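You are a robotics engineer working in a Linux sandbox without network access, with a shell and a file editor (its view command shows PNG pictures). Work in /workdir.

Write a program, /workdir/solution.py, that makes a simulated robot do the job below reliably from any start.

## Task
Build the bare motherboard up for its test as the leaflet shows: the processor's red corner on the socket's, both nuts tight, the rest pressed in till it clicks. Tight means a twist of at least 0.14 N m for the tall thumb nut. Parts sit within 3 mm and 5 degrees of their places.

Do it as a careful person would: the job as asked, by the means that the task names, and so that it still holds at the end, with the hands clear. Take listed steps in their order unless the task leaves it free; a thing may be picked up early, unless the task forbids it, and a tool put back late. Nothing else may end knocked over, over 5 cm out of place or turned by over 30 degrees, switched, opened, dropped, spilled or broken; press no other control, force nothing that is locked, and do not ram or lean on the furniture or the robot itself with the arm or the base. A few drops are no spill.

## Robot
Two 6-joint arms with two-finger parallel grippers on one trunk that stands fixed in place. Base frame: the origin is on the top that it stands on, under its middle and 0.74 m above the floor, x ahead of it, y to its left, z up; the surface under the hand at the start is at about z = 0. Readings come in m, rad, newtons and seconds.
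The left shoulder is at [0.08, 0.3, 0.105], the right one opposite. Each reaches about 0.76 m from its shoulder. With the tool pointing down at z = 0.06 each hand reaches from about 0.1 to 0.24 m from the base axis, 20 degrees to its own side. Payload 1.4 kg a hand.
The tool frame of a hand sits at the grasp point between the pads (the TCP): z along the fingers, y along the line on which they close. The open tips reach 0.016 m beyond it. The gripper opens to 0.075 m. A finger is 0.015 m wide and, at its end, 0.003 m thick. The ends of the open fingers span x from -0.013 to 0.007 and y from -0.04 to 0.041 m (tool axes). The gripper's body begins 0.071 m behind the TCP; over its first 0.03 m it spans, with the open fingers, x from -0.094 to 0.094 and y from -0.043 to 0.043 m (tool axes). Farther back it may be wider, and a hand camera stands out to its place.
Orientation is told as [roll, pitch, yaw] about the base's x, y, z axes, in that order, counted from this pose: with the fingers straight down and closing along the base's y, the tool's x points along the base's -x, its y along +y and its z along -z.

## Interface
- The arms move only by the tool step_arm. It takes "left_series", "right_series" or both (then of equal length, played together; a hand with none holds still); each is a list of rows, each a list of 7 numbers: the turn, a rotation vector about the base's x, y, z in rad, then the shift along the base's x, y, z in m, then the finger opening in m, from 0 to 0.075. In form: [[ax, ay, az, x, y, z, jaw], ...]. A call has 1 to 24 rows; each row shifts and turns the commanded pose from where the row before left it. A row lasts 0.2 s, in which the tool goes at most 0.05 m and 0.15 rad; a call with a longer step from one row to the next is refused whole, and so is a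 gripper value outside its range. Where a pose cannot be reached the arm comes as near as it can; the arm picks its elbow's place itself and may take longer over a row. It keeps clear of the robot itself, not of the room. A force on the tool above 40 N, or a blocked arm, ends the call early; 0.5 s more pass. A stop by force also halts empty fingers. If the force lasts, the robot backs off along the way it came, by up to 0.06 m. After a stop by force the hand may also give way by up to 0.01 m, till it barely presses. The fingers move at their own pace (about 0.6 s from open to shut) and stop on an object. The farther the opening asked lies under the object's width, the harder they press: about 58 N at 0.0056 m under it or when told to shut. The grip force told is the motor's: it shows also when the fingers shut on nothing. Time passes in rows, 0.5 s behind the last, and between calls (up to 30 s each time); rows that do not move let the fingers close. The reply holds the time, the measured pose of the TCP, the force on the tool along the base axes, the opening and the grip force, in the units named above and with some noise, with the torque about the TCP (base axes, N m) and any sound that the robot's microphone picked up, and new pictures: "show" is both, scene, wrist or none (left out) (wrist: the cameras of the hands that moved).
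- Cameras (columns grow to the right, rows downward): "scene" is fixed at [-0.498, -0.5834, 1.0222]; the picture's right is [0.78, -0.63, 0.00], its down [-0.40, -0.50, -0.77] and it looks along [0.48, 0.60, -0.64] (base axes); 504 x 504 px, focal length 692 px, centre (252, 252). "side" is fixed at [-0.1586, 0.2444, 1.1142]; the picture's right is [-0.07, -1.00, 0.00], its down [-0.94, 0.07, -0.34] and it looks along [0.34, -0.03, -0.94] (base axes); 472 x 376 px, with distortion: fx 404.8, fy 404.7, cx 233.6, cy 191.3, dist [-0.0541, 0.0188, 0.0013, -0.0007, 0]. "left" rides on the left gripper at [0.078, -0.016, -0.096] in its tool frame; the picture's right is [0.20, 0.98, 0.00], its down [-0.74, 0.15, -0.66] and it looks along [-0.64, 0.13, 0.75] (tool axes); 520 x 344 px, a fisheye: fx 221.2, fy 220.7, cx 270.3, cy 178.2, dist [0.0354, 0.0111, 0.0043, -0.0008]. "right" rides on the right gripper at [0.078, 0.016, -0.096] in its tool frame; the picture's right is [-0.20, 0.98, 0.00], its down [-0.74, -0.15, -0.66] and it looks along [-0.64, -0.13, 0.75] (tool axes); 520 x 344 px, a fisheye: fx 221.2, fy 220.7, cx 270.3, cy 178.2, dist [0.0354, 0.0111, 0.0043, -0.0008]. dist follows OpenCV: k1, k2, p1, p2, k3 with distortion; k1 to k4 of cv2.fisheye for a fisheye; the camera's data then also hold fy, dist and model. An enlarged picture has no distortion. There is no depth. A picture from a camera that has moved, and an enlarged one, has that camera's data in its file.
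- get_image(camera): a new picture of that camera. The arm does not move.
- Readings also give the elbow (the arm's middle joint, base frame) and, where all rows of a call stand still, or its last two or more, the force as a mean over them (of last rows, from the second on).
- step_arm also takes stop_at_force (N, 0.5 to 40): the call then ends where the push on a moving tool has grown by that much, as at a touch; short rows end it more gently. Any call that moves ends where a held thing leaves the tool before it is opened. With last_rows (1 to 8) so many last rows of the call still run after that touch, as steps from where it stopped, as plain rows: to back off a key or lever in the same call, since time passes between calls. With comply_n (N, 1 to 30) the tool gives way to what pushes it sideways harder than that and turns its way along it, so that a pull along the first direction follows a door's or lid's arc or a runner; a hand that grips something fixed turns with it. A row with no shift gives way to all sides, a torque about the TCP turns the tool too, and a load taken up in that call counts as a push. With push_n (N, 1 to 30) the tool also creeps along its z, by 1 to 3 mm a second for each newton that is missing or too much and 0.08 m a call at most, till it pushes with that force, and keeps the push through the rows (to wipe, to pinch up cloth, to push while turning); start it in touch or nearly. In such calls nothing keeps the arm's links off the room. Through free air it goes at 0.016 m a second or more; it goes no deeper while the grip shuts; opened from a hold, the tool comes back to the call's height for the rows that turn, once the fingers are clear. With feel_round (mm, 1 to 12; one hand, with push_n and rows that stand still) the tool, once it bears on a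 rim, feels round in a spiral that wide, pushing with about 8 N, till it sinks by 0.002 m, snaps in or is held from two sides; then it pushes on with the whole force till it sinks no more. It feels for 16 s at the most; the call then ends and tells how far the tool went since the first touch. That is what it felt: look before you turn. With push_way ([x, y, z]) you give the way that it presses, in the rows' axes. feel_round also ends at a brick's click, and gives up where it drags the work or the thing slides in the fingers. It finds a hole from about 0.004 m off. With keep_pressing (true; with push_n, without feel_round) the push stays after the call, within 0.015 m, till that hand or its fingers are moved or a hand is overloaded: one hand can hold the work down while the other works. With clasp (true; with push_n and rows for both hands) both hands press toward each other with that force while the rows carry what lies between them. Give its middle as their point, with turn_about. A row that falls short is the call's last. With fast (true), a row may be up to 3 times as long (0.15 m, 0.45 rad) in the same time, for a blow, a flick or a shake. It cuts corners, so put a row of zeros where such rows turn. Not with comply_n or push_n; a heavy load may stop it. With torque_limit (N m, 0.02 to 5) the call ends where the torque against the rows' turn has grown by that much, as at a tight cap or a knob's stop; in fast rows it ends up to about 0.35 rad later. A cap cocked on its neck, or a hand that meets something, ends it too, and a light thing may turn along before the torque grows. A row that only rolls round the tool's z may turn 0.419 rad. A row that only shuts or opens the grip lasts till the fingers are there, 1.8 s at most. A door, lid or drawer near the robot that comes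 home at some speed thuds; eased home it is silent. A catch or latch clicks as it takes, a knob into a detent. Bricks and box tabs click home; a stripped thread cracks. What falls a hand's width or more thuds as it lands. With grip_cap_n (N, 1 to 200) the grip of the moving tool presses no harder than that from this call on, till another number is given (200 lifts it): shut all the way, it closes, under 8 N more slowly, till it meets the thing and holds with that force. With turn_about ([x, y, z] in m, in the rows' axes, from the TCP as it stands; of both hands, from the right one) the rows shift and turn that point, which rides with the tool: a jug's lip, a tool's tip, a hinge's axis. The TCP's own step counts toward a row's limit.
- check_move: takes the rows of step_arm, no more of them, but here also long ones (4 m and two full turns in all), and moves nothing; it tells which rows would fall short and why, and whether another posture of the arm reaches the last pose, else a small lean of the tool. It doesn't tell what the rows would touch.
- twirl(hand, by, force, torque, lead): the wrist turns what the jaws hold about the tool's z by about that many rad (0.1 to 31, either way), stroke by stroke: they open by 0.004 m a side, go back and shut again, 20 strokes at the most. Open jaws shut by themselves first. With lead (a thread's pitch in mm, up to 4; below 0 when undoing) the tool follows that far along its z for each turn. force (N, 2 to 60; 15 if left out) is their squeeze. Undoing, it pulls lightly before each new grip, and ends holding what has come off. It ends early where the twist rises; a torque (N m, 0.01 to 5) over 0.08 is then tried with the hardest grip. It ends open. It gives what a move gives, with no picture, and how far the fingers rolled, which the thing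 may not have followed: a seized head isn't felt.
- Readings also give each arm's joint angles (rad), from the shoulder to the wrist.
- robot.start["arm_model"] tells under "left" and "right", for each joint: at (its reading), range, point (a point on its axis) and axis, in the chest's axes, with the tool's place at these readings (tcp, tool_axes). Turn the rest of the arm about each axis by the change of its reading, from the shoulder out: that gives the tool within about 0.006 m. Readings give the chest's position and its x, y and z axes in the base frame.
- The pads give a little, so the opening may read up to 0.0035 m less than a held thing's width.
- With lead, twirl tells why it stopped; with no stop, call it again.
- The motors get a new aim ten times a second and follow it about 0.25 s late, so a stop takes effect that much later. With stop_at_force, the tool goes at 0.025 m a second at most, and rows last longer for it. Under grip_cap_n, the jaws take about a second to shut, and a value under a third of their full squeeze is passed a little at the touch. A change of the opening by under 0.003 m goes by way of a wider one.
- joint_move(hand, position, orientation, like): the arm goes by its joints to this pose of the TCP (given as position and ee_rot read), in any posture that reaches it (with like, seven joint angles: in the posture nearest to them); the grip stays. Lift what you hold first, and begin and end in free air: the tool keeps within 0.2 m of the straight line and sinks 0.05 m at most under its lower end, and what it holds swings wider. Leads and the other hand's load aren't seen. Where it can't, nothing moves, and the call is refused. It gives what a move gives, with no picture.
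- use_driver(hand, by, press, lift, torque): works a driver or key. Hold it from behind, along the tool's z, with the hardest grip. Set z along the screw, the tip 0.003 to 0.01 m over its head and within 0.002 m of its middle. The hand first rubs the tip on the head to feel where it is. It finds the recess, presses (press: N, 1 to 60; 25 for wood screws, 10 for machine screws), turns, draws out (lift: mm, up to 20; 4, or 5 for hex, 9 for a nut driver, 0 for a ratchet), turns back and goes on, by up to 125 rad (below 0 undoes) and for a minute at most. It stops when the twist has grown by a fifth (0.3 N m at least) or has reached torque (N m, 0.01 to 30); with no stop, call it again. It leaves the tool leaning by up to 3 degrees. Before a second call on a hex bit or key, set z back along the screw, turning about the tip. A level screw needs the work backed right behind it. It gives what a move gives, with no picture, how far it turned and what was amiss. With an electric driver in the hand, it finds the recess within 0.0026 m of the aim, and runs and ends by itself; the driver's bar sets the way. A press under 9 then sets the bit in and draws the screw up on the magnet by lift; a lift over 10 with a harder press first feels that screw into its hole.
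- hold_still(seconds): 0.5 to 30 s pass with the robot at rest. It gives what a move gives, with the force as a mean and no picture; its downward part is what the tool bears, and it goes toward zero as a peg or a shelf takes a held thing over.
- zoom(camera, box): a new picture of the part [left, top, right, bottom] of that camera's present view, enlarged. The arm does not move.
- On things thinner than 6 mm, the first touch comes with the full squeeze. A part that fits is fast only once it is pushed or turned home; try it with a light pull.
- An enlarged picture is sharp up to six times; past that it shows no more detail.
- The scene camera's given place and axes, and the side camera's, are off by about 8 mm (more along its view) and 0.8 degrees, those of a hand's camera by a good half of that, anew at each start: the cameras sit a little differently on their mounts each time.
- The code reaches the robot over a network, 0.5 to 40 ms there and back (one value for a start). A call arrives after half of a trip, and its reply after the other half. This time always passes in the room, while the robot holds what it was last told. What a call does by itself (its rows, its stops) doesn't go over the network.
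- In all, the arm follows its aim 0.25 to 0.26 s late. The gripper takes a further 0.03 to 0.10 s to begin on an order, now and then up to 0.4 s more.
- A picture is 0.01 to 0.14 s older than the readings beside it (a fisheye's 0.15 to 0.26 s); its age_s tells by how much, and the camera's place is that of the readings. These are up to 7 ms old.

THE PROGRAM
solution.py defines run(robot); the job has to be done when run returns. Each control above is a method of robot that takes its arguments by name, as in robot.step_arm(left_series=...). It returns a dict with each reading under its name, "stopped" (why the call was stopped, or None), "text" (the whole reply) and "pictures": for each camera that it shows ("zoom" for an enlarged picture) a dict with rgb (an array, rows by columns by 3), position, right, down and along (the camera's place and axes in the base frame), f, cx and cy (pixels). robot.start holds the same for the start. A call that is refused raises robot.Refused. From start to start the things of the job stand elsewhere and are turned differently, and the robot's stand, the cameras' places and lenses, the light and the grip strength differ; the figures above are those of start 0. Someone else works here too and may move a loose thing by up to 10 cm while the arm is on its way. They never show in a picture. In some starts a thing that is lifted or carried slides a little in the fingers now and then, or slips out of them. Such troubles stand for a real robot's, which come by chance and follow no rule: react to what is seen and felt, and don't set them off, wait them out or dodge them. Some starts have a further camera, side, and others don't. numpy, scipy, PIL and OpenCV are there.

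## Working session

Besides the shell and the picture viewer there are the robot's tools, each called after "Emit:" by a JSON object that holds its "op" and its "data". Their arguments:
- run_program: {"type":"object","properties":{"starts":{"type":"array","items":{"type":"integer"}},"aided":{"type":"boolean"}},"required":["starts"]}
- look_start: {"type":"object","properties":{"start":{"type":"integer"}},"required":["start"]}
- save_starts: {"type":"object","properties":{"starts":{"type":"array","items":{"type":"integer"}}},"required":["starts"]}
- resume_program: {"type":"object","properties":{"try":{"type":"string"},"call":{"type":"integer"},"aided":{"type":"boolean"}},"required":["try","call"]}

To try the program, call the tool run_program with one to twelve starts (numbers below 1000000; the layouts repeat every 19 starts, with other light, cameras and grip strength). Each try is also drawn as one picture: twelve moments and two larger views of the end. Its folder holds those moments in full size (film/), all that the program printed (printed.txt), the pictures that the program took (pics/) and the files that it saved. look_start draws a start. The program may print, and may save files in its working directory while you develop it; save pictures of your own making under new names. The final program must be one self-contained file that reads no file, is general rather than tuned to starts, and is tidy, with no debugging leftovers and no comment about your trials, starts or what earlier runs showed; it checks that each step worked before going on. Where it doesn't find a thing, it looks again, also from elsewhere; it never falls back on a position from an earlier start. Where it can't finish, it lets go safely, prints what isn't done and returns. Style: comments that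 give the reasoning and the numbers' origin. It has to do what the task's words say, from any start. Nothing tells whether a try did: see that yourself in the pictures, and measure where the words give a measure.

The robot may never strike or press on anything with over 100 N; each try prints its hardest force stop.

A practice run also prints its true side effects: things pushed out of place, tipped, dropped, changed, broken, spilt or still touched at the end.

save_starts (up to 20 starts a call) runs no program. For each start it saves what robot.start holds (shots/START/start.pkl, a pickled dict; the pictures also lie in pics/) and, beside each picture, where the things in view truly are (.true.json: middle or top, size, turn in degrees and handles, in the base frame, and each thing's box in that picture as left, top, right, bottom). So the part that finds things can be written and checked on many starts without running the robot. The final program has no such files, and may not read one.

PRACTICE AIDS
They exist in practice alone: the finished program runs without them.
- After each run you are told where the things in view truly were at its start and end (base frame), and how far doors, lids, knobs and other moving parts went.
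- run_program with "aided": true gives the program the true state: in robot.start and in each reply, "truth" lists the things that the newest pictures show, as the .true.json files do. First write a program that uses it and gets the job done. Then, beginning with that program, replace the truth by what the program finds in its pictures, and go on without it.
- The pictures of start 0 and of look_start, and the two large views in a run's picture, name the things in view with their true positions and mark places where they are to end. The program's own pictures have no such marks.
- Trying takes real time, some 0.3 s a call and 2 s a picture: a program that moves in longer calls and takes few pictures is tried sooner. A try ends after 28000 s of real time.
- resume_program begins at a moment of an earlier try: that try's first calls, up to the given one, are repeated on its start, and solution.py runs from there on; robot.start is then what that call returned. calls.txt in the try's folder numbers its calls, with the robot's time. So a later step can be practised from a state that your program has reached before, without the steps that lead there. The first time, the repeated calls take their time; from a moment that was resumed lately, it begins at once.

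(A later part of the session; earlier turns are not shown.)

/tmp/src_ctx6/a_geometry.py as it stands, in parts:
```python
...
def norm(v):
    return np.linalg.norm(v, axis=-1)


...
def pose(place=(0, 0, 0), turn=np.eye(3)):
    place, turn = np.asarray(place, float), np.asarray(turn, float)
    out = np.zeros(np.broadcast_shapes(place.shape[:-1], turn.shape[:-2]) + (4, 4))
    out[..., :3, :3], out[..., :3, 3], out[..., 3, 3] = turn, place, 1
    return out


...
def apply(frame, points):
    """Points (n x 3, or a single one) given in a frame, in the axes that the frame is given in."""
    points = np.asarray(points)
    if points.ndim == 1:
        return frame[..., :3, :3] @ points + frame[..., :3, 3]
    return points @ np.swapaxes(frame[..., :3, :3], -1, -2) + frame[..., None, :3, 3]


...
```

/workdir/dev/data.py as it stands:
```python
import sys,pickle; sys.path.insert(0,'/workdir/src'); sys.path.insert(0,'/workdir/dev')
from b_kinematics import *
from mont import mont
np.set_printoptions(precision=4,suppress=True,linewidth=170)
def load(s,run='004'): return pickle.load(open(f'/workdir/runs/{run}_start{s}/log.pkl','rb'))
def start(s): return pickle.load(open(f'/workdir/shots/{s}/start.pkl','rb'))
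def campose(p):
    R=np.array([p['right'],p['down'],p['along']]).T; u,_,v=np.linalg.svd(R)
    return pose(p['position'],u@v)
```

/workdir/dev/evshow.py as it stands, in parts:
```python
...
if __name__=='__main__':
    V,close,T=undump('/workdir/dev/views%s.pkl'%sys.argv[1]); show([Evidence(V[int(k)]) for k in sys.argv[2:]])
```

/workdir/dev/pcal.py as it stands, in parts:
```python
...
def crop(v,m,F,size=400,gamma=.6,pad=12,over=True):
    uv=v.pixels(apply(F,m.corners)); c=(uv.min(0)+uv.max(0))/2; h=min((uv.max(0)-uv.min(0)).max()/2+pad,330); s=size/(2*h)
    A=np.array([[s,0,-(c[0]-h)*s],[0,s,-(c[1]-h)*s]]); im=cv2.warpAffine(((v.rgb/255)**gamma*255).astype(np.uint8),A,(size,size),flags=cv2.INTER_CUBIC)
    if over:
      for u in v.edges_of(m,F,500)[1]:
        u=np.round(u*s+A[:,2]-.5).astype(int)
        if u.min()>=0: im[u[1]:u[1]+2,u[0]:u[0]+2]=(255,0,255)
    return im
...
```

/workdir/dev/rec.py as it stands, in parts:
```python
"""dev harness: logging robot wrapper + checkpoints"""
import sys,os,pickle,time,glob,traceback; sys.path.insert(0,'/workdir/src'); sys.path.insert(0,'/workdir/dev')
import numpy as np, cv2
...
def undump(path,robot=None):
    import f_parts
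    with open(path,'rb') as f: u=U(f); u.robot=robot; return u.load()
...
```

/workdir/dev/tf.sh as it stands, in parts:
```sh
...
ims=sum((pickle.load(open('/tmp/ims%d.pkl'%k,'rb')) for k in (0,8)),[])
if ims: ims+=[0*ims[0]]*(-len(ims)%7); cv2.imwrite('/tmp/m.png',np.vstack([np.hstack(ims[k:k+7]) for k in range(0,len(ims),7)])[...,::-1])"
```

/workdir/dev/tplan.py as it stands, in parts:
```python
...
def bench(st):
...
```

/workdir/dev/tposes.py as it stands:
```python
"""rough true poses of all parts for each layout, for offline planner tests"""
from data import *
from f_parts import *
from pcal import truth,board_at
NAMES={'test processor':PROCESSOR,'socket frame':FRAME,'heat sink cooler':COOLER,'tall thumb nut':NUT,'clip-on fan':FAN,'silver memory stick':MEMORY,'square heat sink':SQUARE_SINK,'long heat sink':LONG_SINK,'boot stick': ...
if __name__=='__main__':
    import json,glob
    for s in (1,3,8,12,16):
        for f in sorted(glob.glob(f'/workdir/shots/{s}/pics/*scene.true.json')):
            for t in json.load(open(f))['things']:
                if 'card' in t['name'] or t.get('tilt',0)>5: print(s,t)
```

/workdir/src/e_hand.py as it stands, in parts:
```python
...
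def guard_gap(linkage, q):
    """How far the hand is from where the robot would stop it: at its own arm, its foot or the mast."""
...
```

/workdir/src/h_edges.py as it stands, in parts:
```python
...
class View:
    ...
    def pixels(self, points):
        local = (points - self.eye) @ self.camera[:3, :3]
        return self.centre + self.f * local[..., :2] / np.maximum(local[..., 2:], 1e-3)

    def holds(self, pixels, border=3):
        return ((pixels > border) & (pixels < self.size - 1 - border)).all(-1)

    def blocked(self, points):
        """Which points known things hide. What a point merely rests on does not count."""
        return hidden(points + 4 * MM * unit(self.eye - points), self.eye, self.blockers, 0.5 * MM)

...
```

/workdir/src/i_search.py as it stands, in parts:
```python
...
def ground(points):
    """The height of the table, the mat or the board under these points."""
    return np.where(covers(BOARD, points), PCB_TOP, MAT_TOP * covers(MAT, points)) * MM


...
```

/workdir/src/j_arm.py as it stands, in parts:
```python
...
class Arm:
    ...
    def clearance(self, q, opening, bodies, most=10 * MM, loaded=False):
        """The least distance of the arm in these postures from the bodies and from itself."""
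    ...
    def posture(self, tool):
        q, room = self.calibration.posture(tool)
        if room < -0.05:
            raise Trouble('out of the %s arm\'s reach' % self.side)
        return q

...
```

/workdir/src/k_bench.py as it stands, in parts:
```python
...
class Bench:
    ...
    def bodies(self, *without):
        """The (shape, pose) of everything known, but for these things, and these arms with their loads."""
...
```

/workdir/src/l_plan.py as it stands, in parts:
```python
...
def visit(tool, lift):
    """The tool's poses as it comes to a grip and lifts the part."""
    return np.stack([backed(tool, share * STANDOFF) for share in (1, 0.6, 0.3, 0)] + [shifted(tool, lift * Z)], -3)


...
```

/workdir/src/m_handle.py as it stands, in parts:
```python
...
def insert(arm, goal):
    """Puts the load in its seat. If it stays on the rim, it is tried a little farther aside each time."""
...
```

```bash
cd /workdir; cat > dev/why.py <<'EOF'
from tplan import *
import f_parts
nm={id(v.shape if isinstance(v,Kind) else v):k for k,v in vars(f_parts).items() if isinstance(v,(Shape,Kind))}
def why(b,th,n=3):
    tools,widths,own=th.kind.grips; at=th.pose@tools; print(th.name,'mid',th.middle/MM,'up in part axes',th.pose[2,:3]*100,'n',len(tools))
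    for a in b.arms:
        q,room=a.calibration.posture(visit(at,STANDOFF)); g=guard_gap(a.linkage,q).min(1); down=at[:,2,2]<-.15; ok=down&(room.min(1)>.04)
        print('  ',a.side,'r %.0f'%(norm((th.middle-apply(b.base,a.linkage.foot))[:2])/MM),'down',down.sum(),'reach',ok.sum(),'at grip only',(down&(room[:,3]>.02)).sum(),'bestroom %.2f'%room.min(1)[down].max(),'guard',np.sort(g[ok])[-3:]/MM)
        k=np.flatnonzero(ok&(g>-.025))
        if not len(k): continue
        B=b.bodies(th,*b.arms); G=np.array([a.clearance(q[k],widths[k,None]+SLACK,[x],8*MM).min(1) for x in B])
        print('     ',['g%d dz%.2f gap%.1f %s guard%.0f'%(k[j],at[k[j],2,2],G[:,j].min()/MM,nm.get(id(B[G[:,j].argmin()][0])),g[k[j]]/MM) for j in np.argsort(-G.min(0))[:n]])
if __name__=='__main__':
  for x in sys.argv[1:]:
    st,n=x.split(':'); b=bench(int(st)); print(st,end=' '); why(b,next(t for t in b.things if t.name.startswith(n)))
EOF
cd dev; python3 why.py 1:fan 3:fan 13:fan 8:squa 2:netw 8:netw 11:netw 13:netw 17:netw 2>&1 | cut -c1-220
```

```text
1 fan mid [-172.6 -344.1   14.4] up in part axes [-4.1 24.7 96.8] n 496
   left r 577 down 232 reach 19 at grip only 20 bestroom 1.13 guard [138.4 144.  145.5]
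      ['g280 dz-0.71 gap-18.6 FOOT guard131', 'g266 dz-0.52 gap-20.0 HOLDERS guard136', 'g264 dz-0.52 gap-20.0 HOLDERS guard135']
   right r 102 down 232 reach 117 at grip only 141 bestroom 0.40 guard [14.5 15.8 21.6]
      ['g293 dz-0.86 gap-4.3 FOOT guard-7', 'g285 dz-0.86 gap-4.9 FOOT guard-12', 'g289 dz-0.86 gap-5.6 FOOT guard-16']
3 fan mid [ 202.5 -263.9    6.7] up in part axes [  0.5  -0.2 100. ] n 496
   left r 680 down 232 reach 9 at grip only 10 bestroom 0.84 guard [153.3 153.6 153.6]
      ['g280 dz-0.70 gap-8.4 MEMORY guard141', 'g264 dz-0.50 gap-22.1 TABLE guard154', 'g266 dz-0.50 gap-23.9 TABLE guard154']
   right r 485 down 232 reach 74 at grip only 78 bestroom 0.93 guard [148.6 148.7 148.7]
      ['g211 dz-0.87 gap-2.1 SURROUNDINGS guard138', 'g209 dz-0.87 gap-2.3 SURROUNDINGS guard138', 'g205 dz-0.97 gap-2.5 SURROUNDINGS guard120']
13 fan mid [-184.1 -316.9    7.6] up in part axes [ -0.3  -0.3 100. ] n 496
   left r 648 down 232 reach 12 at grip only 14 bestroom 0.99 guard [141.6 144.4 144.5]
      ['g280 dz-0.71 gap-28.8 FOOT guard140', 'g272 dz-0.71 gap-28.9 FOOT guard145', 'g282 dz-0.71 gap-28.9 FOOT guard142']
   right r 96 down 232 reach 124 at grip only 140 bestroom 0.40 guard [19.8 20.2 22.4]
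      ['g161 dz-0.86 gap-1.3 MAT guard2', 'g169 dz-0.86 gap-2.9 FOOT guard-6', 'g163 dz-0.86 gap-4.3 MAT guard1']
8 square heat sink mid [-189.7  219.4    7.7] up in part axes [ -1.2   0.8 100. ] n 288
   left r 81 down 88 reach 42 at grip only 53 bestroom 0.34 guard [2.3 3.4 3.9]
      ['g65 dz-0.87 gap-2.6 FOOT guard-9', 'g113 dz-0.87 gap-2.9 GRAPHICS_CARD guard-15', 'g67 dz-0.87 gap-6.9 FOOT guard-11']
   right r 600 down 88 reach 6 at grip only 6 bestroom 0.98 guard [146.8 148.8 150.3]
      ['g56 dz-0.51 gap-20.5 MAT guard149', 'g58 dz-0.51 gap-22.4 MAT guard150', 'g60 dz-0.71 gap-23.2 FOOT guard147']
2 network card mid [134.1  68.3  16.9] up in part axes [-14.2  99.    1.3] n 312
   left r 433 down 81 reach 27 at grip only 28 bestroom 1.12 guard [152.1 152.1 152.1]
      ['g261 dz-0.93 gap1.4 MAT guard137', 'g265 dz-0.80 gap0.7 MAT guard150', 'g263 dz-0.93 gap-1.4 MAT guard137']
   right r 600 down 81 reach 10 at grip only 15 bestroom 0.33 guard [133.3 134.8 135.2]
      ['g186 dz-0.80 gap-14.2 BOARD guard115', 'g188 dz-0.80 gap-15.6 BOARD guard115', 'g191 dz-0.62 gap-16.9 BOARD guard119']
8 network card mid [167.1 274.2  15.8] up in part axes [ -0.3  95.6 -29.4] n 312
   left r 440 down 107 reach 52 at grip only 65 bestroom 0.47 guard [119.1 120.6 129.6]
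      ['g117 dz-0.26 gap-13.3 HOLDERS guard96', 'g139 dz-0.28 gap-13.5 MAT guard130', 'g138 dz-0.28 gap-13.7 HOLDERS guard119']
   right r 783 down 107 reach 3 at grip only 3 bestroom 0.13 guard [142.1 142.5 142.9]
      ['g118 dz-0.21 gap-22.3 TABLE guard142', 'g100 dz-0.21 gap-29.2 TABLE guard143', 'g102 dz-0.21 gap-30.0 TABLE guard143']
11 network card mid [-126.6  377.7    4.6] up in part axes [  9.5 -99.5   0.4] n 312
   left r 153 down 82 reach 23 at grip only 29 bestroom 0.57 guard [ 9.3 26.2 27.1]
      ['g230 dz-0.91 gap-3.7 GRAPHICS_CARD guard27', 'g232 dz-0.91 gap-3.8 TABLE guard26', 'g226 dz-0.99 gap-3.8 FOOT guard9']
   right r 668 down 82 reach 0 at grip only 0 bestroom -1.00 guard []
13 network card mid [ 25.2 257.7  17.6] up in part axes [10.4 99.4 -4.4] n 312
   left r 303 down 82 reach 30 at grip only 32 bestroom 0.79 guard [123.9 131.6 132.3]
      ['g307 dz-0.81 gap-0.6 HOLDERS guard112', 'g176 dz-0.99 gap-0.9 MAT guard114', 'g308 dz-0.81 gap-1.5 HOLDERS guard113']
   right r 609 down 82 reach 15 at grip only 16 bestroom 0.50 guard [143.3 143.4 144.3]
      ['g309 dz-0.63 gap-3.4 MAT guard133', 'g310 dz-0.63 gap-5.0 MAT guard133', 'g265 dz-0.63 gap-6.1 MAT guard134']
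17 network card mid [ 94.4 361.6  10.1] up in part axes [ 9.8 94.9 29.8] n 312
   left r 409 down 141 reach 48 at grip only 51 bestroom 0.81 guard [146.5 147.2 147.4]
      ['g308 dz-0.77 gap-8.0 SURROUNDINGS guard139', 'g307 dz-0.77 gap-8.8 SURROUNDINGS guard139', 'g302 dz-0.95 gap-9.3 SURROUNDINGS guard93']
   right r 867 down 141 reach 0 at grip only 0 bestroom -1.00 guard []
```

```bash
cd /workdir/dev; cat > show.py <<'EOF'
import sys; sys.path.insert(0,'/workdir/dev')
from rec import *
from o_job import *
from pcal import crop
ims=[]
for x in sys.argv[1:]:
    st,n=x.split(':'); V,close,T=undump('/workdir/dev/views%s.pkl'%st); K,F,q,t=next(t for t in T if t[0].name.startswith(n))
    W=sorted([v for v in V if v.holds(v.pixels(t['at']),50) and not v.blocked(t['at'][None]+.003*Z)[0]],key=lambda v:norm(v.eye-t['at'])/v.f)
    for v in W[:1]:
        im=crop(v,K.shape,F,320,gamma=.8,pad=int(.045*v.f/norm(v.eye-t['at'])),over=False); cv2.putText(im,x,(0,14),0,.5,(255,0,0)); ims.append(im)
ims+=[0*ims[0]]*(-len(ims)%5); cv2.imwrite('/tmp/m.png',np.vstack([np.hstack(ims[k:k+5]) for k in range(0,len(ims),5)])[...,::-1])
EOF
python3 show.py 1:fan 3:fan 13:fan 8:squa 2:netw 8:netw 11:netw 13:netw 17:netw 12:netw
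```

```text
(no output)
```

View /tmp/m.png

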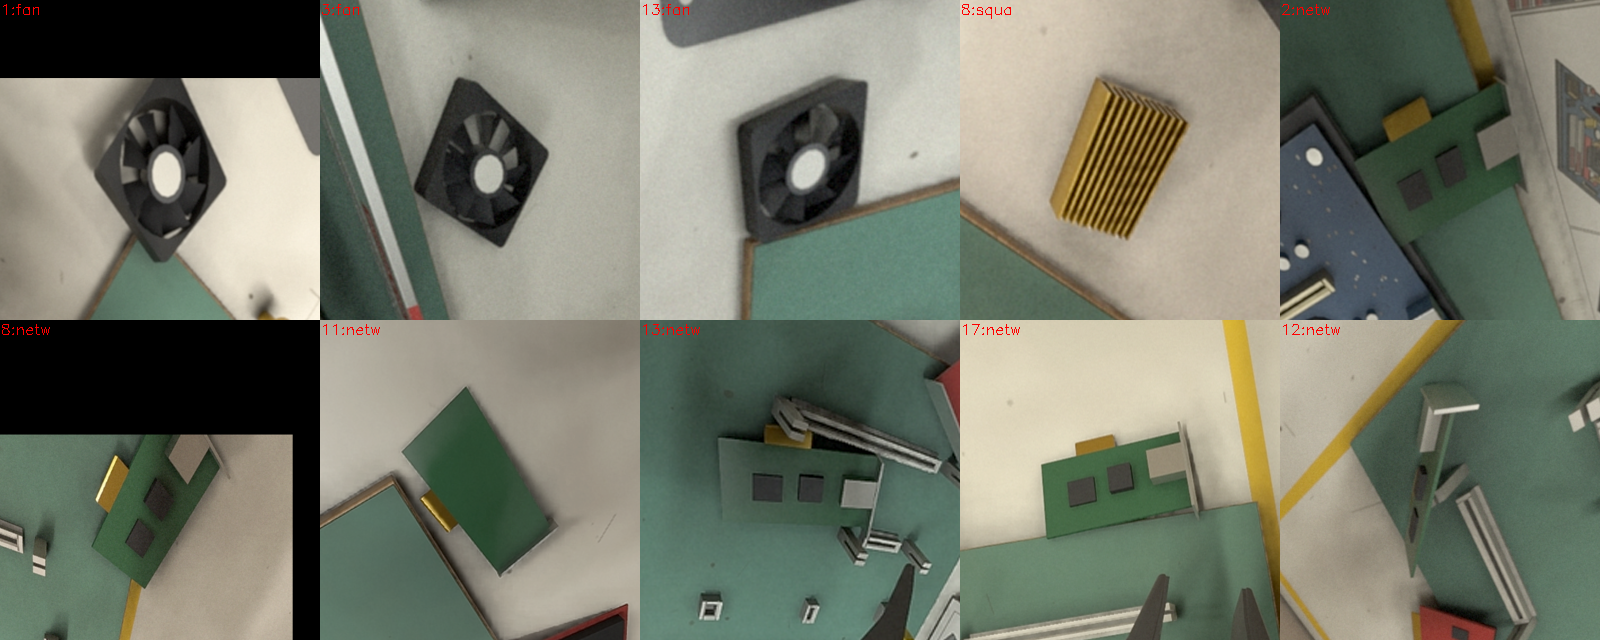

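```bash
cd /workdir/dev; cat > /tmp/t6.py <<'EOF'
import sys; sys.path.insert(0,'/workdir/dev')
from tplan import *
R=[]
for st in range(19):
    b=bench(st); o=[]
    for th in b.things:
        if th.pose is None: continue
        R.append((int(min(norm((th.middle-apply(b.base,a.linkage.foot))[:2]) for a in b.arms)/MM),st,th.name[:4]))
        if th.kind in (NETWORK_CARD,GRAPHICS_CARD) and os.path.exists('/workdir/dev/views%d.pkl'%st):
            P=apply(th.pose,th.shape.edge_points); h=(P[:,2]-ground(P))/MM
            o.append('%s up%s low%s'%(th.name[:4],(th.pose[2,:3]*100).astype(int),np.array([h[th.shape.edge_solids==k].min() for k in range(6 if th.kind is NETWORK_CARD else 5)])))
    if o: print(st,' | '.join(o))
print(sorted(R)[:22]); print(sorted(R)[-14:])
EOF
python3 /tmp/t6.py
```

```text
0 grap up[-4 99 -3] low[-0.3 -0.1 -0.2  1.5  9.2] | netw up[ 7 99  3] low[ 0.2 -0.4 -1.6  2.8  4.4  6.1]
1 grap up[ 5 99  0] low[-0.8 -0.7 -0.2  1.5  7.6] | netw up[-8 99 -6] low[ 1.3 -0.4  0.6  2.6  1.7 10.7]
2 grap up[  0 -99   0] low[ 9.3  9.5  3.1 -1.1  5.1] | netw up[-14  98   1] low[  2.7 -10.3   3.2   6.8   4.2   1.2]
3 grap up[  0 -99   0] low[ 9.1  9.7  2.5 -0.8  4.6] | netw up[ 9 99  0] low[1.2 0.1 0.3 3.1 5.3 7.4]
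5 grap up[ 5 99  0] low[ 0.  -0.2 -0.2  2.   7.7] | netw up[ 11 -99   0] low[-0.3 -1.8  0.1 -1.7 -0.7 -1. ]
6 grap up[ 11 -99   7] low[9.4 9.5 6.  0.5 7. ] | netw up[24 95 16] low[ 2.4 -0.4 -0.6  7.2  4.3  6.1]
7 grap up[  0 -99   1] low[20.8  9.5  2.3 -1.1  4.5] | netw up[ 9 99  2] low[ 0.7 -0.3 -0.3  3.   5.   7.1]
8 grap up[  6  98 -15] low[ 7.7 -0.9 -0.1  2.   9.9] | netw up[  0  95 -29] low[ 8.2 -0.5 -0.2  2.6  5.1 14.1]
10 grap up[  0 -99   0] low[ 9.2  9.5  2.3 -1.1  4.4] | netw up[ 30 -95   0] low[ 3.9 -1.3  2.9  1.4  6.6 -1.6]
11 grap up[14 98  0] low[1.3 0.6 0.2 3.6 6.4] | netw up[  9 -99   0] low[ 1.1  0.   0.1 -0.3  0.2 -0.7]
12 grap up[-11 -97  20] low[ 8.4  6.3 -0.8 -0.5  4.4] | netw up[-8 51 85] low[-0.4  3.8  0.  21.9 18.7 14.7]
13 grap up[ 12 -98   9] low[8.6 8.8 5.6 0.  6.9] | netw up[10 99 -4] low[ 3.  -0.2  0.4  3.5  5.8  8.1]
17 grap up[  0 -99   0] low[21.5 10.3  3.7 -0.4  5.6] | netw up[ 9 94 29] low[-1.5 -0.4  0.2  7.2  8.8 10.3]
[(76, 17, 'long'), (80, 8, 'squa'), (82, 1, 'star'), (86, 9, 'buzz'), (95, 13, 'fan'), (99, 5, 'long'), (100, 12, 'long'), (102, 1, 'fan'), (105, 13, 'squa'), (109, 16, 'grap'), (115, 7, 'proc'), (119, 15, 'long'), (122, 2, 'thum'), (123, 3, 'long'), (124, 11, 'long'), (127, 2, 'thum'), (127, 8, 'fan'), (130, 6, 'squa'), (134, 0, 'star'), (136, 9, 'squa'), (137, 3, 'cool'), (139, 4, 'buzz')]
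[(469, 15, 'memo'), (477, 17, 'thum'), (480, 18, 'thum'), (485, 3, 'fan'), (486, 5, 'cool'), (489, 5, 'thum'), (490, 0, 'memo'), (490, 9, 'memo'), (490, 10, 'memo'), (496, 0, 'long'), (500, 11, 'thum'), (502, 18, 'star'), (509, 10, 'squa'), (524, 16, 'star')]
```

```bash
cd /workdir; ls; ls src dev; wc -l src/*.py; cat solution.py
```

```text
dev
pics
runs
shots
solution.py
src
start0
dev:
__pycache__
board0.pkl
board1.pkl
cal_board.py
cal_board2.py
cal_finger.py
cal_parts.py
cal_station.py
calchk.pkl
calchk.py
calml.py
collect.py
collect2.py
collect3.py
colours.pkl
colours.py
colours2.py
data.py
ed.py
evshow.py
exp1.py
exp2.py
exp3.py
exp4.py
fake.py
fit0.py
hand1.py
intr.py
js.py
kin.pkl
kinfit.py
kinfit2.py
kinx.pkl
main.py
mapchk.py
matz.py
mkviews.py
mont.py
mv.py
pcal.py
poses004.pkl
poses004.py
poses005.pkl
poses005.py
rec.py
rect1.py
rect2.py
rect3.py
rect4.py
replay.py
rp.py
sfm.pkl
sfm.py
show.py
show_truth.py
t_kin.py
tf.sh
tfake.py
tfind.py
tplan.py
tposes.py
v1.py
views0.pkl
views1.pkl
views10.pkl
views11.pkl
views12.pkl
views13.pkl
views17.pkl
views2.pkl
views3.pkl
views5.pkl
views6.pkl
views7.pkl
views8.pkl
why.py

src:
__pycache__
a_geometry.py
b_kinematics.py
c_shapes.py
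d_station.py
e_hand.py
f_parts.py
g_calibration.py
h_edges.py
i_search.py
j_arm.py
k_bench.py
l_plan.py
m_handle.py
n_nuts.py
o_job.py
   118 src/a_geometry.py
    90 src/b_kinematics.py
   194 src/c_shapes.py
    76 src/d_station.py
    85 src/e_hand.py
   165 src/f_parts.py
    94 src/g_calibration.py
   141 src/h_edges.py
   275 src/i_search.py
   334 src/j_arm.py
   228 src/k_bench.py
   202 src/l_plan.py
   225 src/m_handle.py
    99 src/n_nuts.py
    78 src/o_job.py
  2404 total
import sys; sys.path.insert(0,'/workdir/dev')
from exp4 import run
```

```bash
cd /workdir; cat src/a_geometry.py src/b_kinematics.py src/c_shapes.py
```

```text
import itertools
import re

import cv2
import numpy as np
from scipy.spatial.transform import Rotation

MM = 1e-3
DEG = np.pi / 180
X, Y, Z = np.eye(3)


# ---------------------------------------------------------------------------------------------
# Geometry. A pose is a 4 x 4 matrix; most functions also take stacks of them.
# ---------------------------------------------------------------------------------------------

def norm(v):
    return np.linalg.norm(v, axis=-1)


def unit(v):
    v = np.asarray(v, float)
    return v / np.maximum(norm(v), 1e-12)[..., None]


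def dot(a, b):
    return np.einsum('...i,...i->...', a, b)


def wrap(angle):
    return (angle + np.pi) % (2 * np.pi) - np.pi


def rot(vector):
    """Rotation matrices of rotation vectors."""
    vector = np.array(vector, float)
    return Rotation.from_rotvec(vector.reshape(-1, 3)).as_matrix().reshape(vector.shape + (3,))


def rotvec(matrix):
    """Rotation vectors of rotation matrices or poses."""
    matrix = np.array(matrix[..., :3, :3])
    return Rotation.from_matrix(matrix.reshape(-1, 3, 3)).as_rotvec().reshape(matrix.shape[:-1])


def pose(place=(0, 0, 0), turn=np.eye(3)):
    place, turn = np.asarray(place, float), np.asarray(turn, float)
    out = np.zeros(np.broadcast_shapes(place.shape[:-1], turn.shape[:-2]) + (4, 4))
    out[..., :3, :3], out[..., :3, 3], out[..., 3, 3] = turn, place, 1
    return out


def turned(vector):
    return pose(turn=rot(vector))


def inv(frame):
    back = np.swapaxes(frame[..., :3, :3], -1, -2)
    return pose(-np.einsum('...ij,...j->...i', back, frame[..., :3, 3]), back)


def apply(frame, points):
    """Points (n x 3, or a single one) given in a frame, in the axes that the frame is given in."""
    points = np.asarray(points)
    if points.ndim == 1:
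        return frame[..., :3, :3] @ points + frame[..., :3, 3]
    return points @ np.swapaxes(frame[..., :3, :3], -1, -2) + frame[..., None, :3, 3]


def shifted(frame, by):
    return pose(frame[..., :3, 3] + by, frame[..., :3, :3])


def nudged(frame, step):
    """The pose turned about its own origin by step[:3] and shifted by step[3:], in outer axes."""
    step = np.asarray(step, float)
    return pose(frame[..., :3, 3] + step[..., 3:], rot(step[..., :3]) @ frame[..., :3, :3])


def step_between(start, end):
    """The step that nudges one pose into another: also the form of a row of step_arm."""
    turn = rotvec(end[..., :3, :3] @ np.swapaxes(start[..., :3, :3], -1, -2))
    return np.concatenate([turn, end[..., :3, 3] - start[..., :3, 3]], axis=-1)


def gap_between(a, b):
    """Distance and angle between poses."""
    step = step_between(a, b)
    return norm(step[..., 3:]), norm(step[..., :3])


def facing(z):
    """Axes whose z points this way."""
    z = unit(z)
    x = unit(np.cross(z, np.eye(3)[np.argmin(np.abs(z), -1)]))
    return np.stack([x, np.cross(z, x), z], -1)


def around(points, reach):
    """Points that lie this far from the given ones along each axis."""
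    return (np.reshape(points, (-1, 1, 3)) + reach * np.r_[np.eye(3), -np.eye(3)]).reshape(-1, 3)


def whitener(covariance):
    return np.linalg.inv(np.linalg.cholesky(covariance))


def spread(turn, shift):
    """A covariance of a pose from the spreads of its turn and of its shift."""
    return np.diag(np.r_[turn * np.ones(3), shift * np.ones(3)] ** 2)


def carried(covariance, lever=np.zeros(3), turn=np.eye(3)):
    """A pose's covariance as it is for a point at this lever from its origin, in turned axes."""
    change = np.eye(6)
    change[3:, :3] = np.cross(lever, np.eye(3))
    change = np.kron(np.eye(2), turn) @ change
    return change @ covariance @ change.T
from a_geometry import *


# ---------------------------------------------------------------------------------------------
# Kinematics
# ---------------------------------------------------------------------------------------------

class Linkage:
    """One arm: a yaw joint, three pitch joints in an upright plane, a side swing and a roll.

    All lengths, signs and ranges are taken from the robot's own arm model. Postures are six
    angles with the same signs for both arms; zero swing means fingers in the arm's plane."""

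    JOINTS = [0, 1, 3, 4, 5, 6]  # the third of the seven reported joints does not move

    def __init__(self, model, chest):
        points = np.array(model['point'])[self.JOINTS] + chest
        axes = np.array(model['axis'])[self.JOINTS]
        tool = pose(np.array(model['tcp']) + chest, np.array(model['tool_axes']).T)
        wrist = points[4] + axes[4] * dot(points[5] - points[4], axes[4])
        self.foot = np.array([*points[0, :2], points[1, 2]])
        self.reach_out = norm(points[1] - self.foot)
        self.lengths = norm(np.diff([points[1], points[2], points[3], wrist], axis=0))
        self.wrist = apply(inv(tool), wrist) * [1, 0, 1]
        here = self.solve(tool)[0]
        self.signs = np.sign(dot(self.chain(here)[2], axes))
        self.zero = np.array(model['at'])[self.JOINTS] - self.signs * here
        ends = (np.array(model['range'])[self.JOINTS].T - self.zero) * self.signs
        self.low, self.high = ends.min(0), ends.max(0)
        # A straight elbow and a swing of a right angle are singular, so they count as ends too.
        self.low[2], self.low[4], self.high[4] = 0.25, -1.4, 1.4

    def chain(self, q):
        """Tool pose, and a point on and the direction of each joint's axis."""
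        q = np.asarray(q, float)
        out = np.stack([np.cos(q[..., 0]), np.sin(q[..., 0]), 0 * q[..., 0]], -1)
        side = np.cross(Z, out)
        points = [self.foot + 0 * out, self.foot + self.reach_out * out]
        pitches = np.cumsum(q[..., 1:4], axis=-1)
        for k, length in enumerate(self.lengths):
            link = np.sin(pitches[..., k, None]) * out + np.cos(pitches[..., k, None]) * Z
            points.append(points[-1] + length * link)
        swing_axis = np.cross(side, link)
        swing, roll = q[..., 4, None], q[..., 5, None]
        z = np.cos(swing) * link - np.sin(swing) * side
        x = np.cos(roll) * swing_axis + np.sin(roll) * np.cross(z, swing_axis)
        turn = np.stack([x, np.cross(z, x), z], -1)
        tool = pose(points[-1] - turn @ self.wrist, turn)
        axes = [Z + 0 * out, side, side, side, swing_axis, z]
        return tool, np.stack(points + [points[-1]], -2), np.stack(axes, -2)

    def tool(self, q):
        return self.chain(q)[0]

    def skeleton(self, q):
        """The tool's pose, and shoulder, elbow, the forearm's two ends and the swing motor's."""
        tool, points, axes = self.chain(q)
        shoulder, elbow, pitch, wrist = (points[..., k, :] for k in (1, 2, 3, 4))
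        crook = elbow + 0.06 * np.cross(unit(pitch - elbow), axes[..., 2, :])
        return tool, np.stack([shoulder, elbow, crook, pitch, wrist - 0.065 * axes[..., 4, :], wrist], -2)

    def solve(self, tool):
        """The elbow-up posture of a tool pose, with the wrist outward, and whether there is one."""
        wrist = apply(tool, self.wrist) - self.foot
        yaw = np.arctan2(wrist[..., 1], wrist[..., 0])
        out = unit(wrist * [1, 1, 0])
        side = np.cross(Z, out)
        x, z = tool[..., :3, 0], tool[..., :3, 2]
        upper, fore, last = self.lengths
        swing_axis = unit(np.cross(side, z))
        link = np.cross(swing_axis, side)
        span = wrist - last * link - self.reach_out * out
        cosine = (dot(span, span) - upper ** 2 - fore ** 2) / (2 * upper * fore)
        elbow = np.arccos(np.clip(cosine, -1, 1))
        shoulder = (np.arctan2(dot(span, out), span[..., 2])
                    - np.arctan2(fore * np.sin(elbow), upper + fore * np.cos(elbow)))
        pitch = wrap(np.arctan2(dot(link, out), link[..., 2]) - shoulder - elbow)
        swing = np.arctan2(-dot(z, side), dot(z, link))
        roll = np.arctan2(dot(x, np.cross(z, swing_axis)), dot(x, swing_axis))
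        return np.stack([yaw, shoulder, elbow, pitch, swing, roll], -1), np.abs(cosine) < 1

    def room(self, q):
        """How far the joint nearest to its end is from it."""
        return np.minimum(q - self.low, self.high - q).min(-1)


def read_pose(reading, side):
    """The tool pose in a reply; its angles count from fingers down, closing along y."""
    turn = Rotation.from_euler('xyz', reading[side + '_ee_rot']).as_matrix()
    return pose(reading[side + '_position'], turn @ np.diag([-1.0, 1, -1]))
from b_kinematics import *
from scipy.spatial import ConvexHull


# ---------------------------------------------------------------------------------------------
# Shapes: everything is built of convex solids. Sizes are given in mm and kept in m.
# ---------------------------------------------------------------------------------------------

COLOURS = ['mat', 'table', 'black', 'white', 'metal', 'red', 'gold', 'purple', 'green', 'blue',
           'other']
OTHER = COLOURS.index('other')


class Solid:
    """The convex hull of some corners. A fillet rounds its edges; `share` of them are looked for."""

    def __init__(self, corners, colour, fillet=0.0, share=1.0):
        self.corners = np.array(corners, float) * MM
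        self.colour, self.fillet, self.share = COLOURS.index(colour), fillet * MM, share
        self.hull = ConvexHull(self.corners)
        self.planes = np.unique(self.hull.equations.round(9), axis=0)

    def edges(self):
        """Each edge's two ends and the normals of its two faces."""
        normals = self.hull.equations[:, :3]
        for face, others in enumerate(self.hull.neighbors):
            for k, other in enumerate(others):
                if face < other and normals[face] @ normals[other] < 0.9999:
                    ends = np.delete(self.hull.simplices[face], k)
                    yield self.corners[ends], normals[[face, other]]


def box(x0, x1, y0, y1, z0, z1, colour, **more):
    return [Solid(list(itertools.product((x0, x1), (y0, y1), (z0, z1))), colour, **more)]


def block(x, y, length, width, z0, z1, colour, **more):
    return box(x - length / 2, x + length / 2, y - width / 2, y + width / 2, z0, z1, colour, **more)


def prism(outline, z0, z1, colour, **more):
    return [Solid([(x, y, z) for x, y in outline for z in (z0, z1)], colour, **more)]


def rod(x, y, diameter, z0, z1, colour, **more):
    angles = np.arange(20) * np.pi / 10
    ring = diameter / 2 * 1.008 * np.c_[np.cos(angles), np.sin(angles)]  # as large as the circle
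    return prism(ring + [x, y], z0, z1, colour, **more)


def rim(x, y, length, width, wall, z0, z1, colour):
    """Four walls round an open rectangle of this outer size."""
    walls = []
    for way in (-1, 1):
        walls += block(x + way * (length - wall) / 2, y, wall, width, z0, z1, colour)
        walls += block(x, y + way * (width - wall) / 2, length - 2 * wall, wall, z0, z1, colour)
    return walls


class Shape:
    """A rigid set of solids, with points along its edges at the given spacing (mm)."""

    def __init__(self, solids, spacing=1.0):
        self.solids = solids
        self.corners = np.concatenate([s.corners for s in solids])
        self.lows = np.array([s.corners.min(0) for s in solids], np.float32)
        self.highs = np.array([s.corners.max(0) for s in solids], np.float32)
        self.middle = (self.corners.min(0) + self.corners.max(0)) / 2
        self.half = self.corners.max(0) - self.middle
        self.radius = norm(self.corners - self.middle).max()
        self.colours = np.array([s.colour for s in solids])
        self.planes = np.tile([0, 0, 0, -1.0], (len(solids), max(len(s.planes) for s in solids), 1))
        for k, solid in enumerate(solids):
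            self.planes[k, :len(solid.planes)] = solid.planes
        self.sample_edges(spacing * MM)

    def colour_at(self, points):
        """The colour of the solid that each point lies in, or -1 in the open."""
        found = np.full(len(points), -1)
        for solid, low, high in zip(self.solids, self.lows, self.highs):
            near = np.flatnonzero(((points > low) & (points < high)).all(1))
            inside = (points[near] @ solid.planes[:, :3].T + solid.planes[:, 3] < 0).all(1)
            found[near[inside]] = solid.colour
        return found

    def sample_edges(self, spacing):
        rows = []
        for k, solid in enumerate(self.solids):
            for (a, b), normals in solid.edges():
                length = norm(b - a) - 2 * solid.fillet
                count = int(solid.share * length / spacing + 0.8)
                along = solid.fillet + (np.arange(count)[:, None] + 0.5) / max(count, 1) * length
                rest = np.r_[unit(b - a), normals.ravel(), solid.fillet, k]
                rows.append(np.c_[a + along * unit(b - a), np.tile(rest, (len(along), 1))])
        rows = np.random.default_rng(0).permutation(np.concatenate(rows))
        # An edge shows unless it is buried, or is a seam between flush solids of one colour.
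        points, first, second = rows[:, :3], rows[:, 6:9], rows[:, 9:12]
        around = np.array([self.colour_at(points + 0.02 * MM * unit(a * first + b * second))
                           for a, b in ((1, 1), (1, -1), (-1, 1))])
        smooth = dot(first, second) > 0.8
        filled = (around >= 0).sum(0)
        seam = (filled == 1) & (around.max(0) == self.colours[rows[:, 13].astype(int)])
        keep = np.where(smooth, around[0] < 0, (filled < 3) & ~seam)
        rows = rows[keep]
        self.edge_points, self.edge_ways = rows[:, :3], rows[:, 3:6]
        self.edge_normals = rows[:, 6:12].reshape(-1, 2, 3)
        self.edge_fillets, self.edge_solids = rows[:, 12], rows[:, 13].astype(int)
        self.edge_rounded = smooth[keep] | (self.edge_fillets > 0)

    def cast(self, eye, rays, margin=0.0):
        """After how many of its lengths each ray from the eye (in own axes) meets the solids, grown
        by the margin, and the colour that it meets."""
        pace = (1 / (rays + 1e-12)).astype(np.float32)
        lows, highs = np.float32(self.lows - margin - eye), np.float32(self.highs + margin - eye)
        enter, leave = np.float32(0), np.float32(np.inf)
        for k in range(3):
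            a, b = lows[:, k] * pace[:, k, None], highs[:, k] * pace[:, k, None]
            enter, leave = np.maximum(enter, np.minimum(a, b)), np.minimum(leave, np.maximum(a, b))
        ray, solid = np.nonzero(enter < leave)
        depth = (margin - self.planes @ np.r_[eye, 1])[solid]
        climb = dot(self.planes[solid, :, :3], rays[ray, None]) + 1e-15
        enter = np.where(climb < 0, depth / climb, 0).max(1, initial=0)
        leave = np.where(climb > 0, depth / climb, np.inf).min(1, initial=np.inf)
        hits = np.flatnonzero(enter < leave)
        hits = hits[np.argsort(-enter[hits])]  # so that the nearest is written last
        reach, colour = np.full(len(rays), np.inf), np.full(len(rays), -1)
        reach[ray[hits]], colour[ray[hits]] = enter[hits], self.colours[solid[hits]]
        return reach, colour

    def facing_edges(self, eye):
        """The edge points that face the eye: their numbers, places and which are on an outline."""
        sight = eye - self.edge_points
        faces = (dot(self.edge_normals, sight[:, None]) > 0).sum(1)
        index = np.flatnonzero((faces == 1) | ((faces == 2) & ~self.edge_rounded))
        corner = self.edge_normals[index].sum(1)
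        graze = unit(np.cross(self.edge_ways[index], sight[index]))
        graze *= np.sign(dot(graze, corner))[:, None]
        points = self.edge_points[index] + self.edge_fillets[index, None] * (graze - corner)
        return index, points, faces[index] == 1

    def gaps(self, centres, radii, most):
        """How far balls (in own axes) are from the solids, up to `most`; negative inside."""
        gaps = np.full(len(centres), most)
        near = np.flatnonzero((np.abs(centres - self.middle) - self.half).max(1) < radii + most)
        points = centres[near].astype(np.float32)
        squares = np.float32(0)
        for k in range(3):
            out = np.maximum(self.lows[:, k] - points[:, k, None], points[:, k, None] - self.highs[:, k])
            squares = squares + np.maximum(out, 0) ** 2
        ball, solid = np.nonzero(squares < (radii[near, None] + most) ** 2)
        # The distances from a solid's bounding box and from each of its faces are all too small,
        # so the largest of them is the best.
        boxed = np.sqrt(squares[ball, solid])
        ball, planes = near[ball], self.planes[solid]
        faced = (dot(planes[..., :3], centres[ball, None]) + planes[..., 3]).max(1, initial=-1)
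        np.minimum.at(gaps, ball, np.where(faced > 0, np.maximum(boxed, faced), faced) - radii[ball])
        return gaps


def clearance(centres, radii, bodies, most=10 * MM):
    """For each set of balls, its least distance from the bodies, each a (shape, pose)."""
    radii = np.broadcast_to(radii, centres.shape[:-1])
    flat, flat_radii = centres.reshape(-1, 3), radii.ravel()
    gaps = np.full(len(flat), most)
    squares = dot(flat, flat)
    for shape, frame in bodies:
        middle = apply(frame, shape.middle)
        near = np.flatnonzero(squares - flat @ (2 * middle) + middle @ middle
                              < (shape.radius + most + flat_radii) ** 2)
        if len(near):
            local = (flat[near] - frame[:3, 3]) @ frame[:3, :3]
            gaps[near] = np.minimum(gaps[near], shape.gaps(local, flat_radii[near], most))
    return gaps.reshape(radii.shape).min(-1)


def cast(eye, rays, bodies, margin=0.0):
    """As Shape.cast, for several bodies."""
    reach, colour = np.full(len(rays), np.inf), np.full(len(rays), -1)
    ways = unit(rays)
    for shape, frame in bodies:
        middle = apply(frame, shape.middle) - eye
        near = np.flatnonzero(middle @ middle - np.maximum(ways @ middle, 0) ** 2
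                              < (shape.radius + margin) ** 2)
        for first in range(0, len(near), 4000):
            some = near[first:first + 4000]
            met, paint = shape.cast(apply(inv(frame), eye), rays[some] @ frame[:3, :3], margin)
            colour[some] = np.where(met < reach[some], paint, colour[some])
            reach[some] = np.minimum(met, reach[some])
    return reach, colour


def hidden(points, eye, bodies, margin=-0.04 * MM):
    """Which points the bodies, grown by the margin, hide from the eye."""
    return cast(eye, points - eye, bodies, margin)[0] < 1
```

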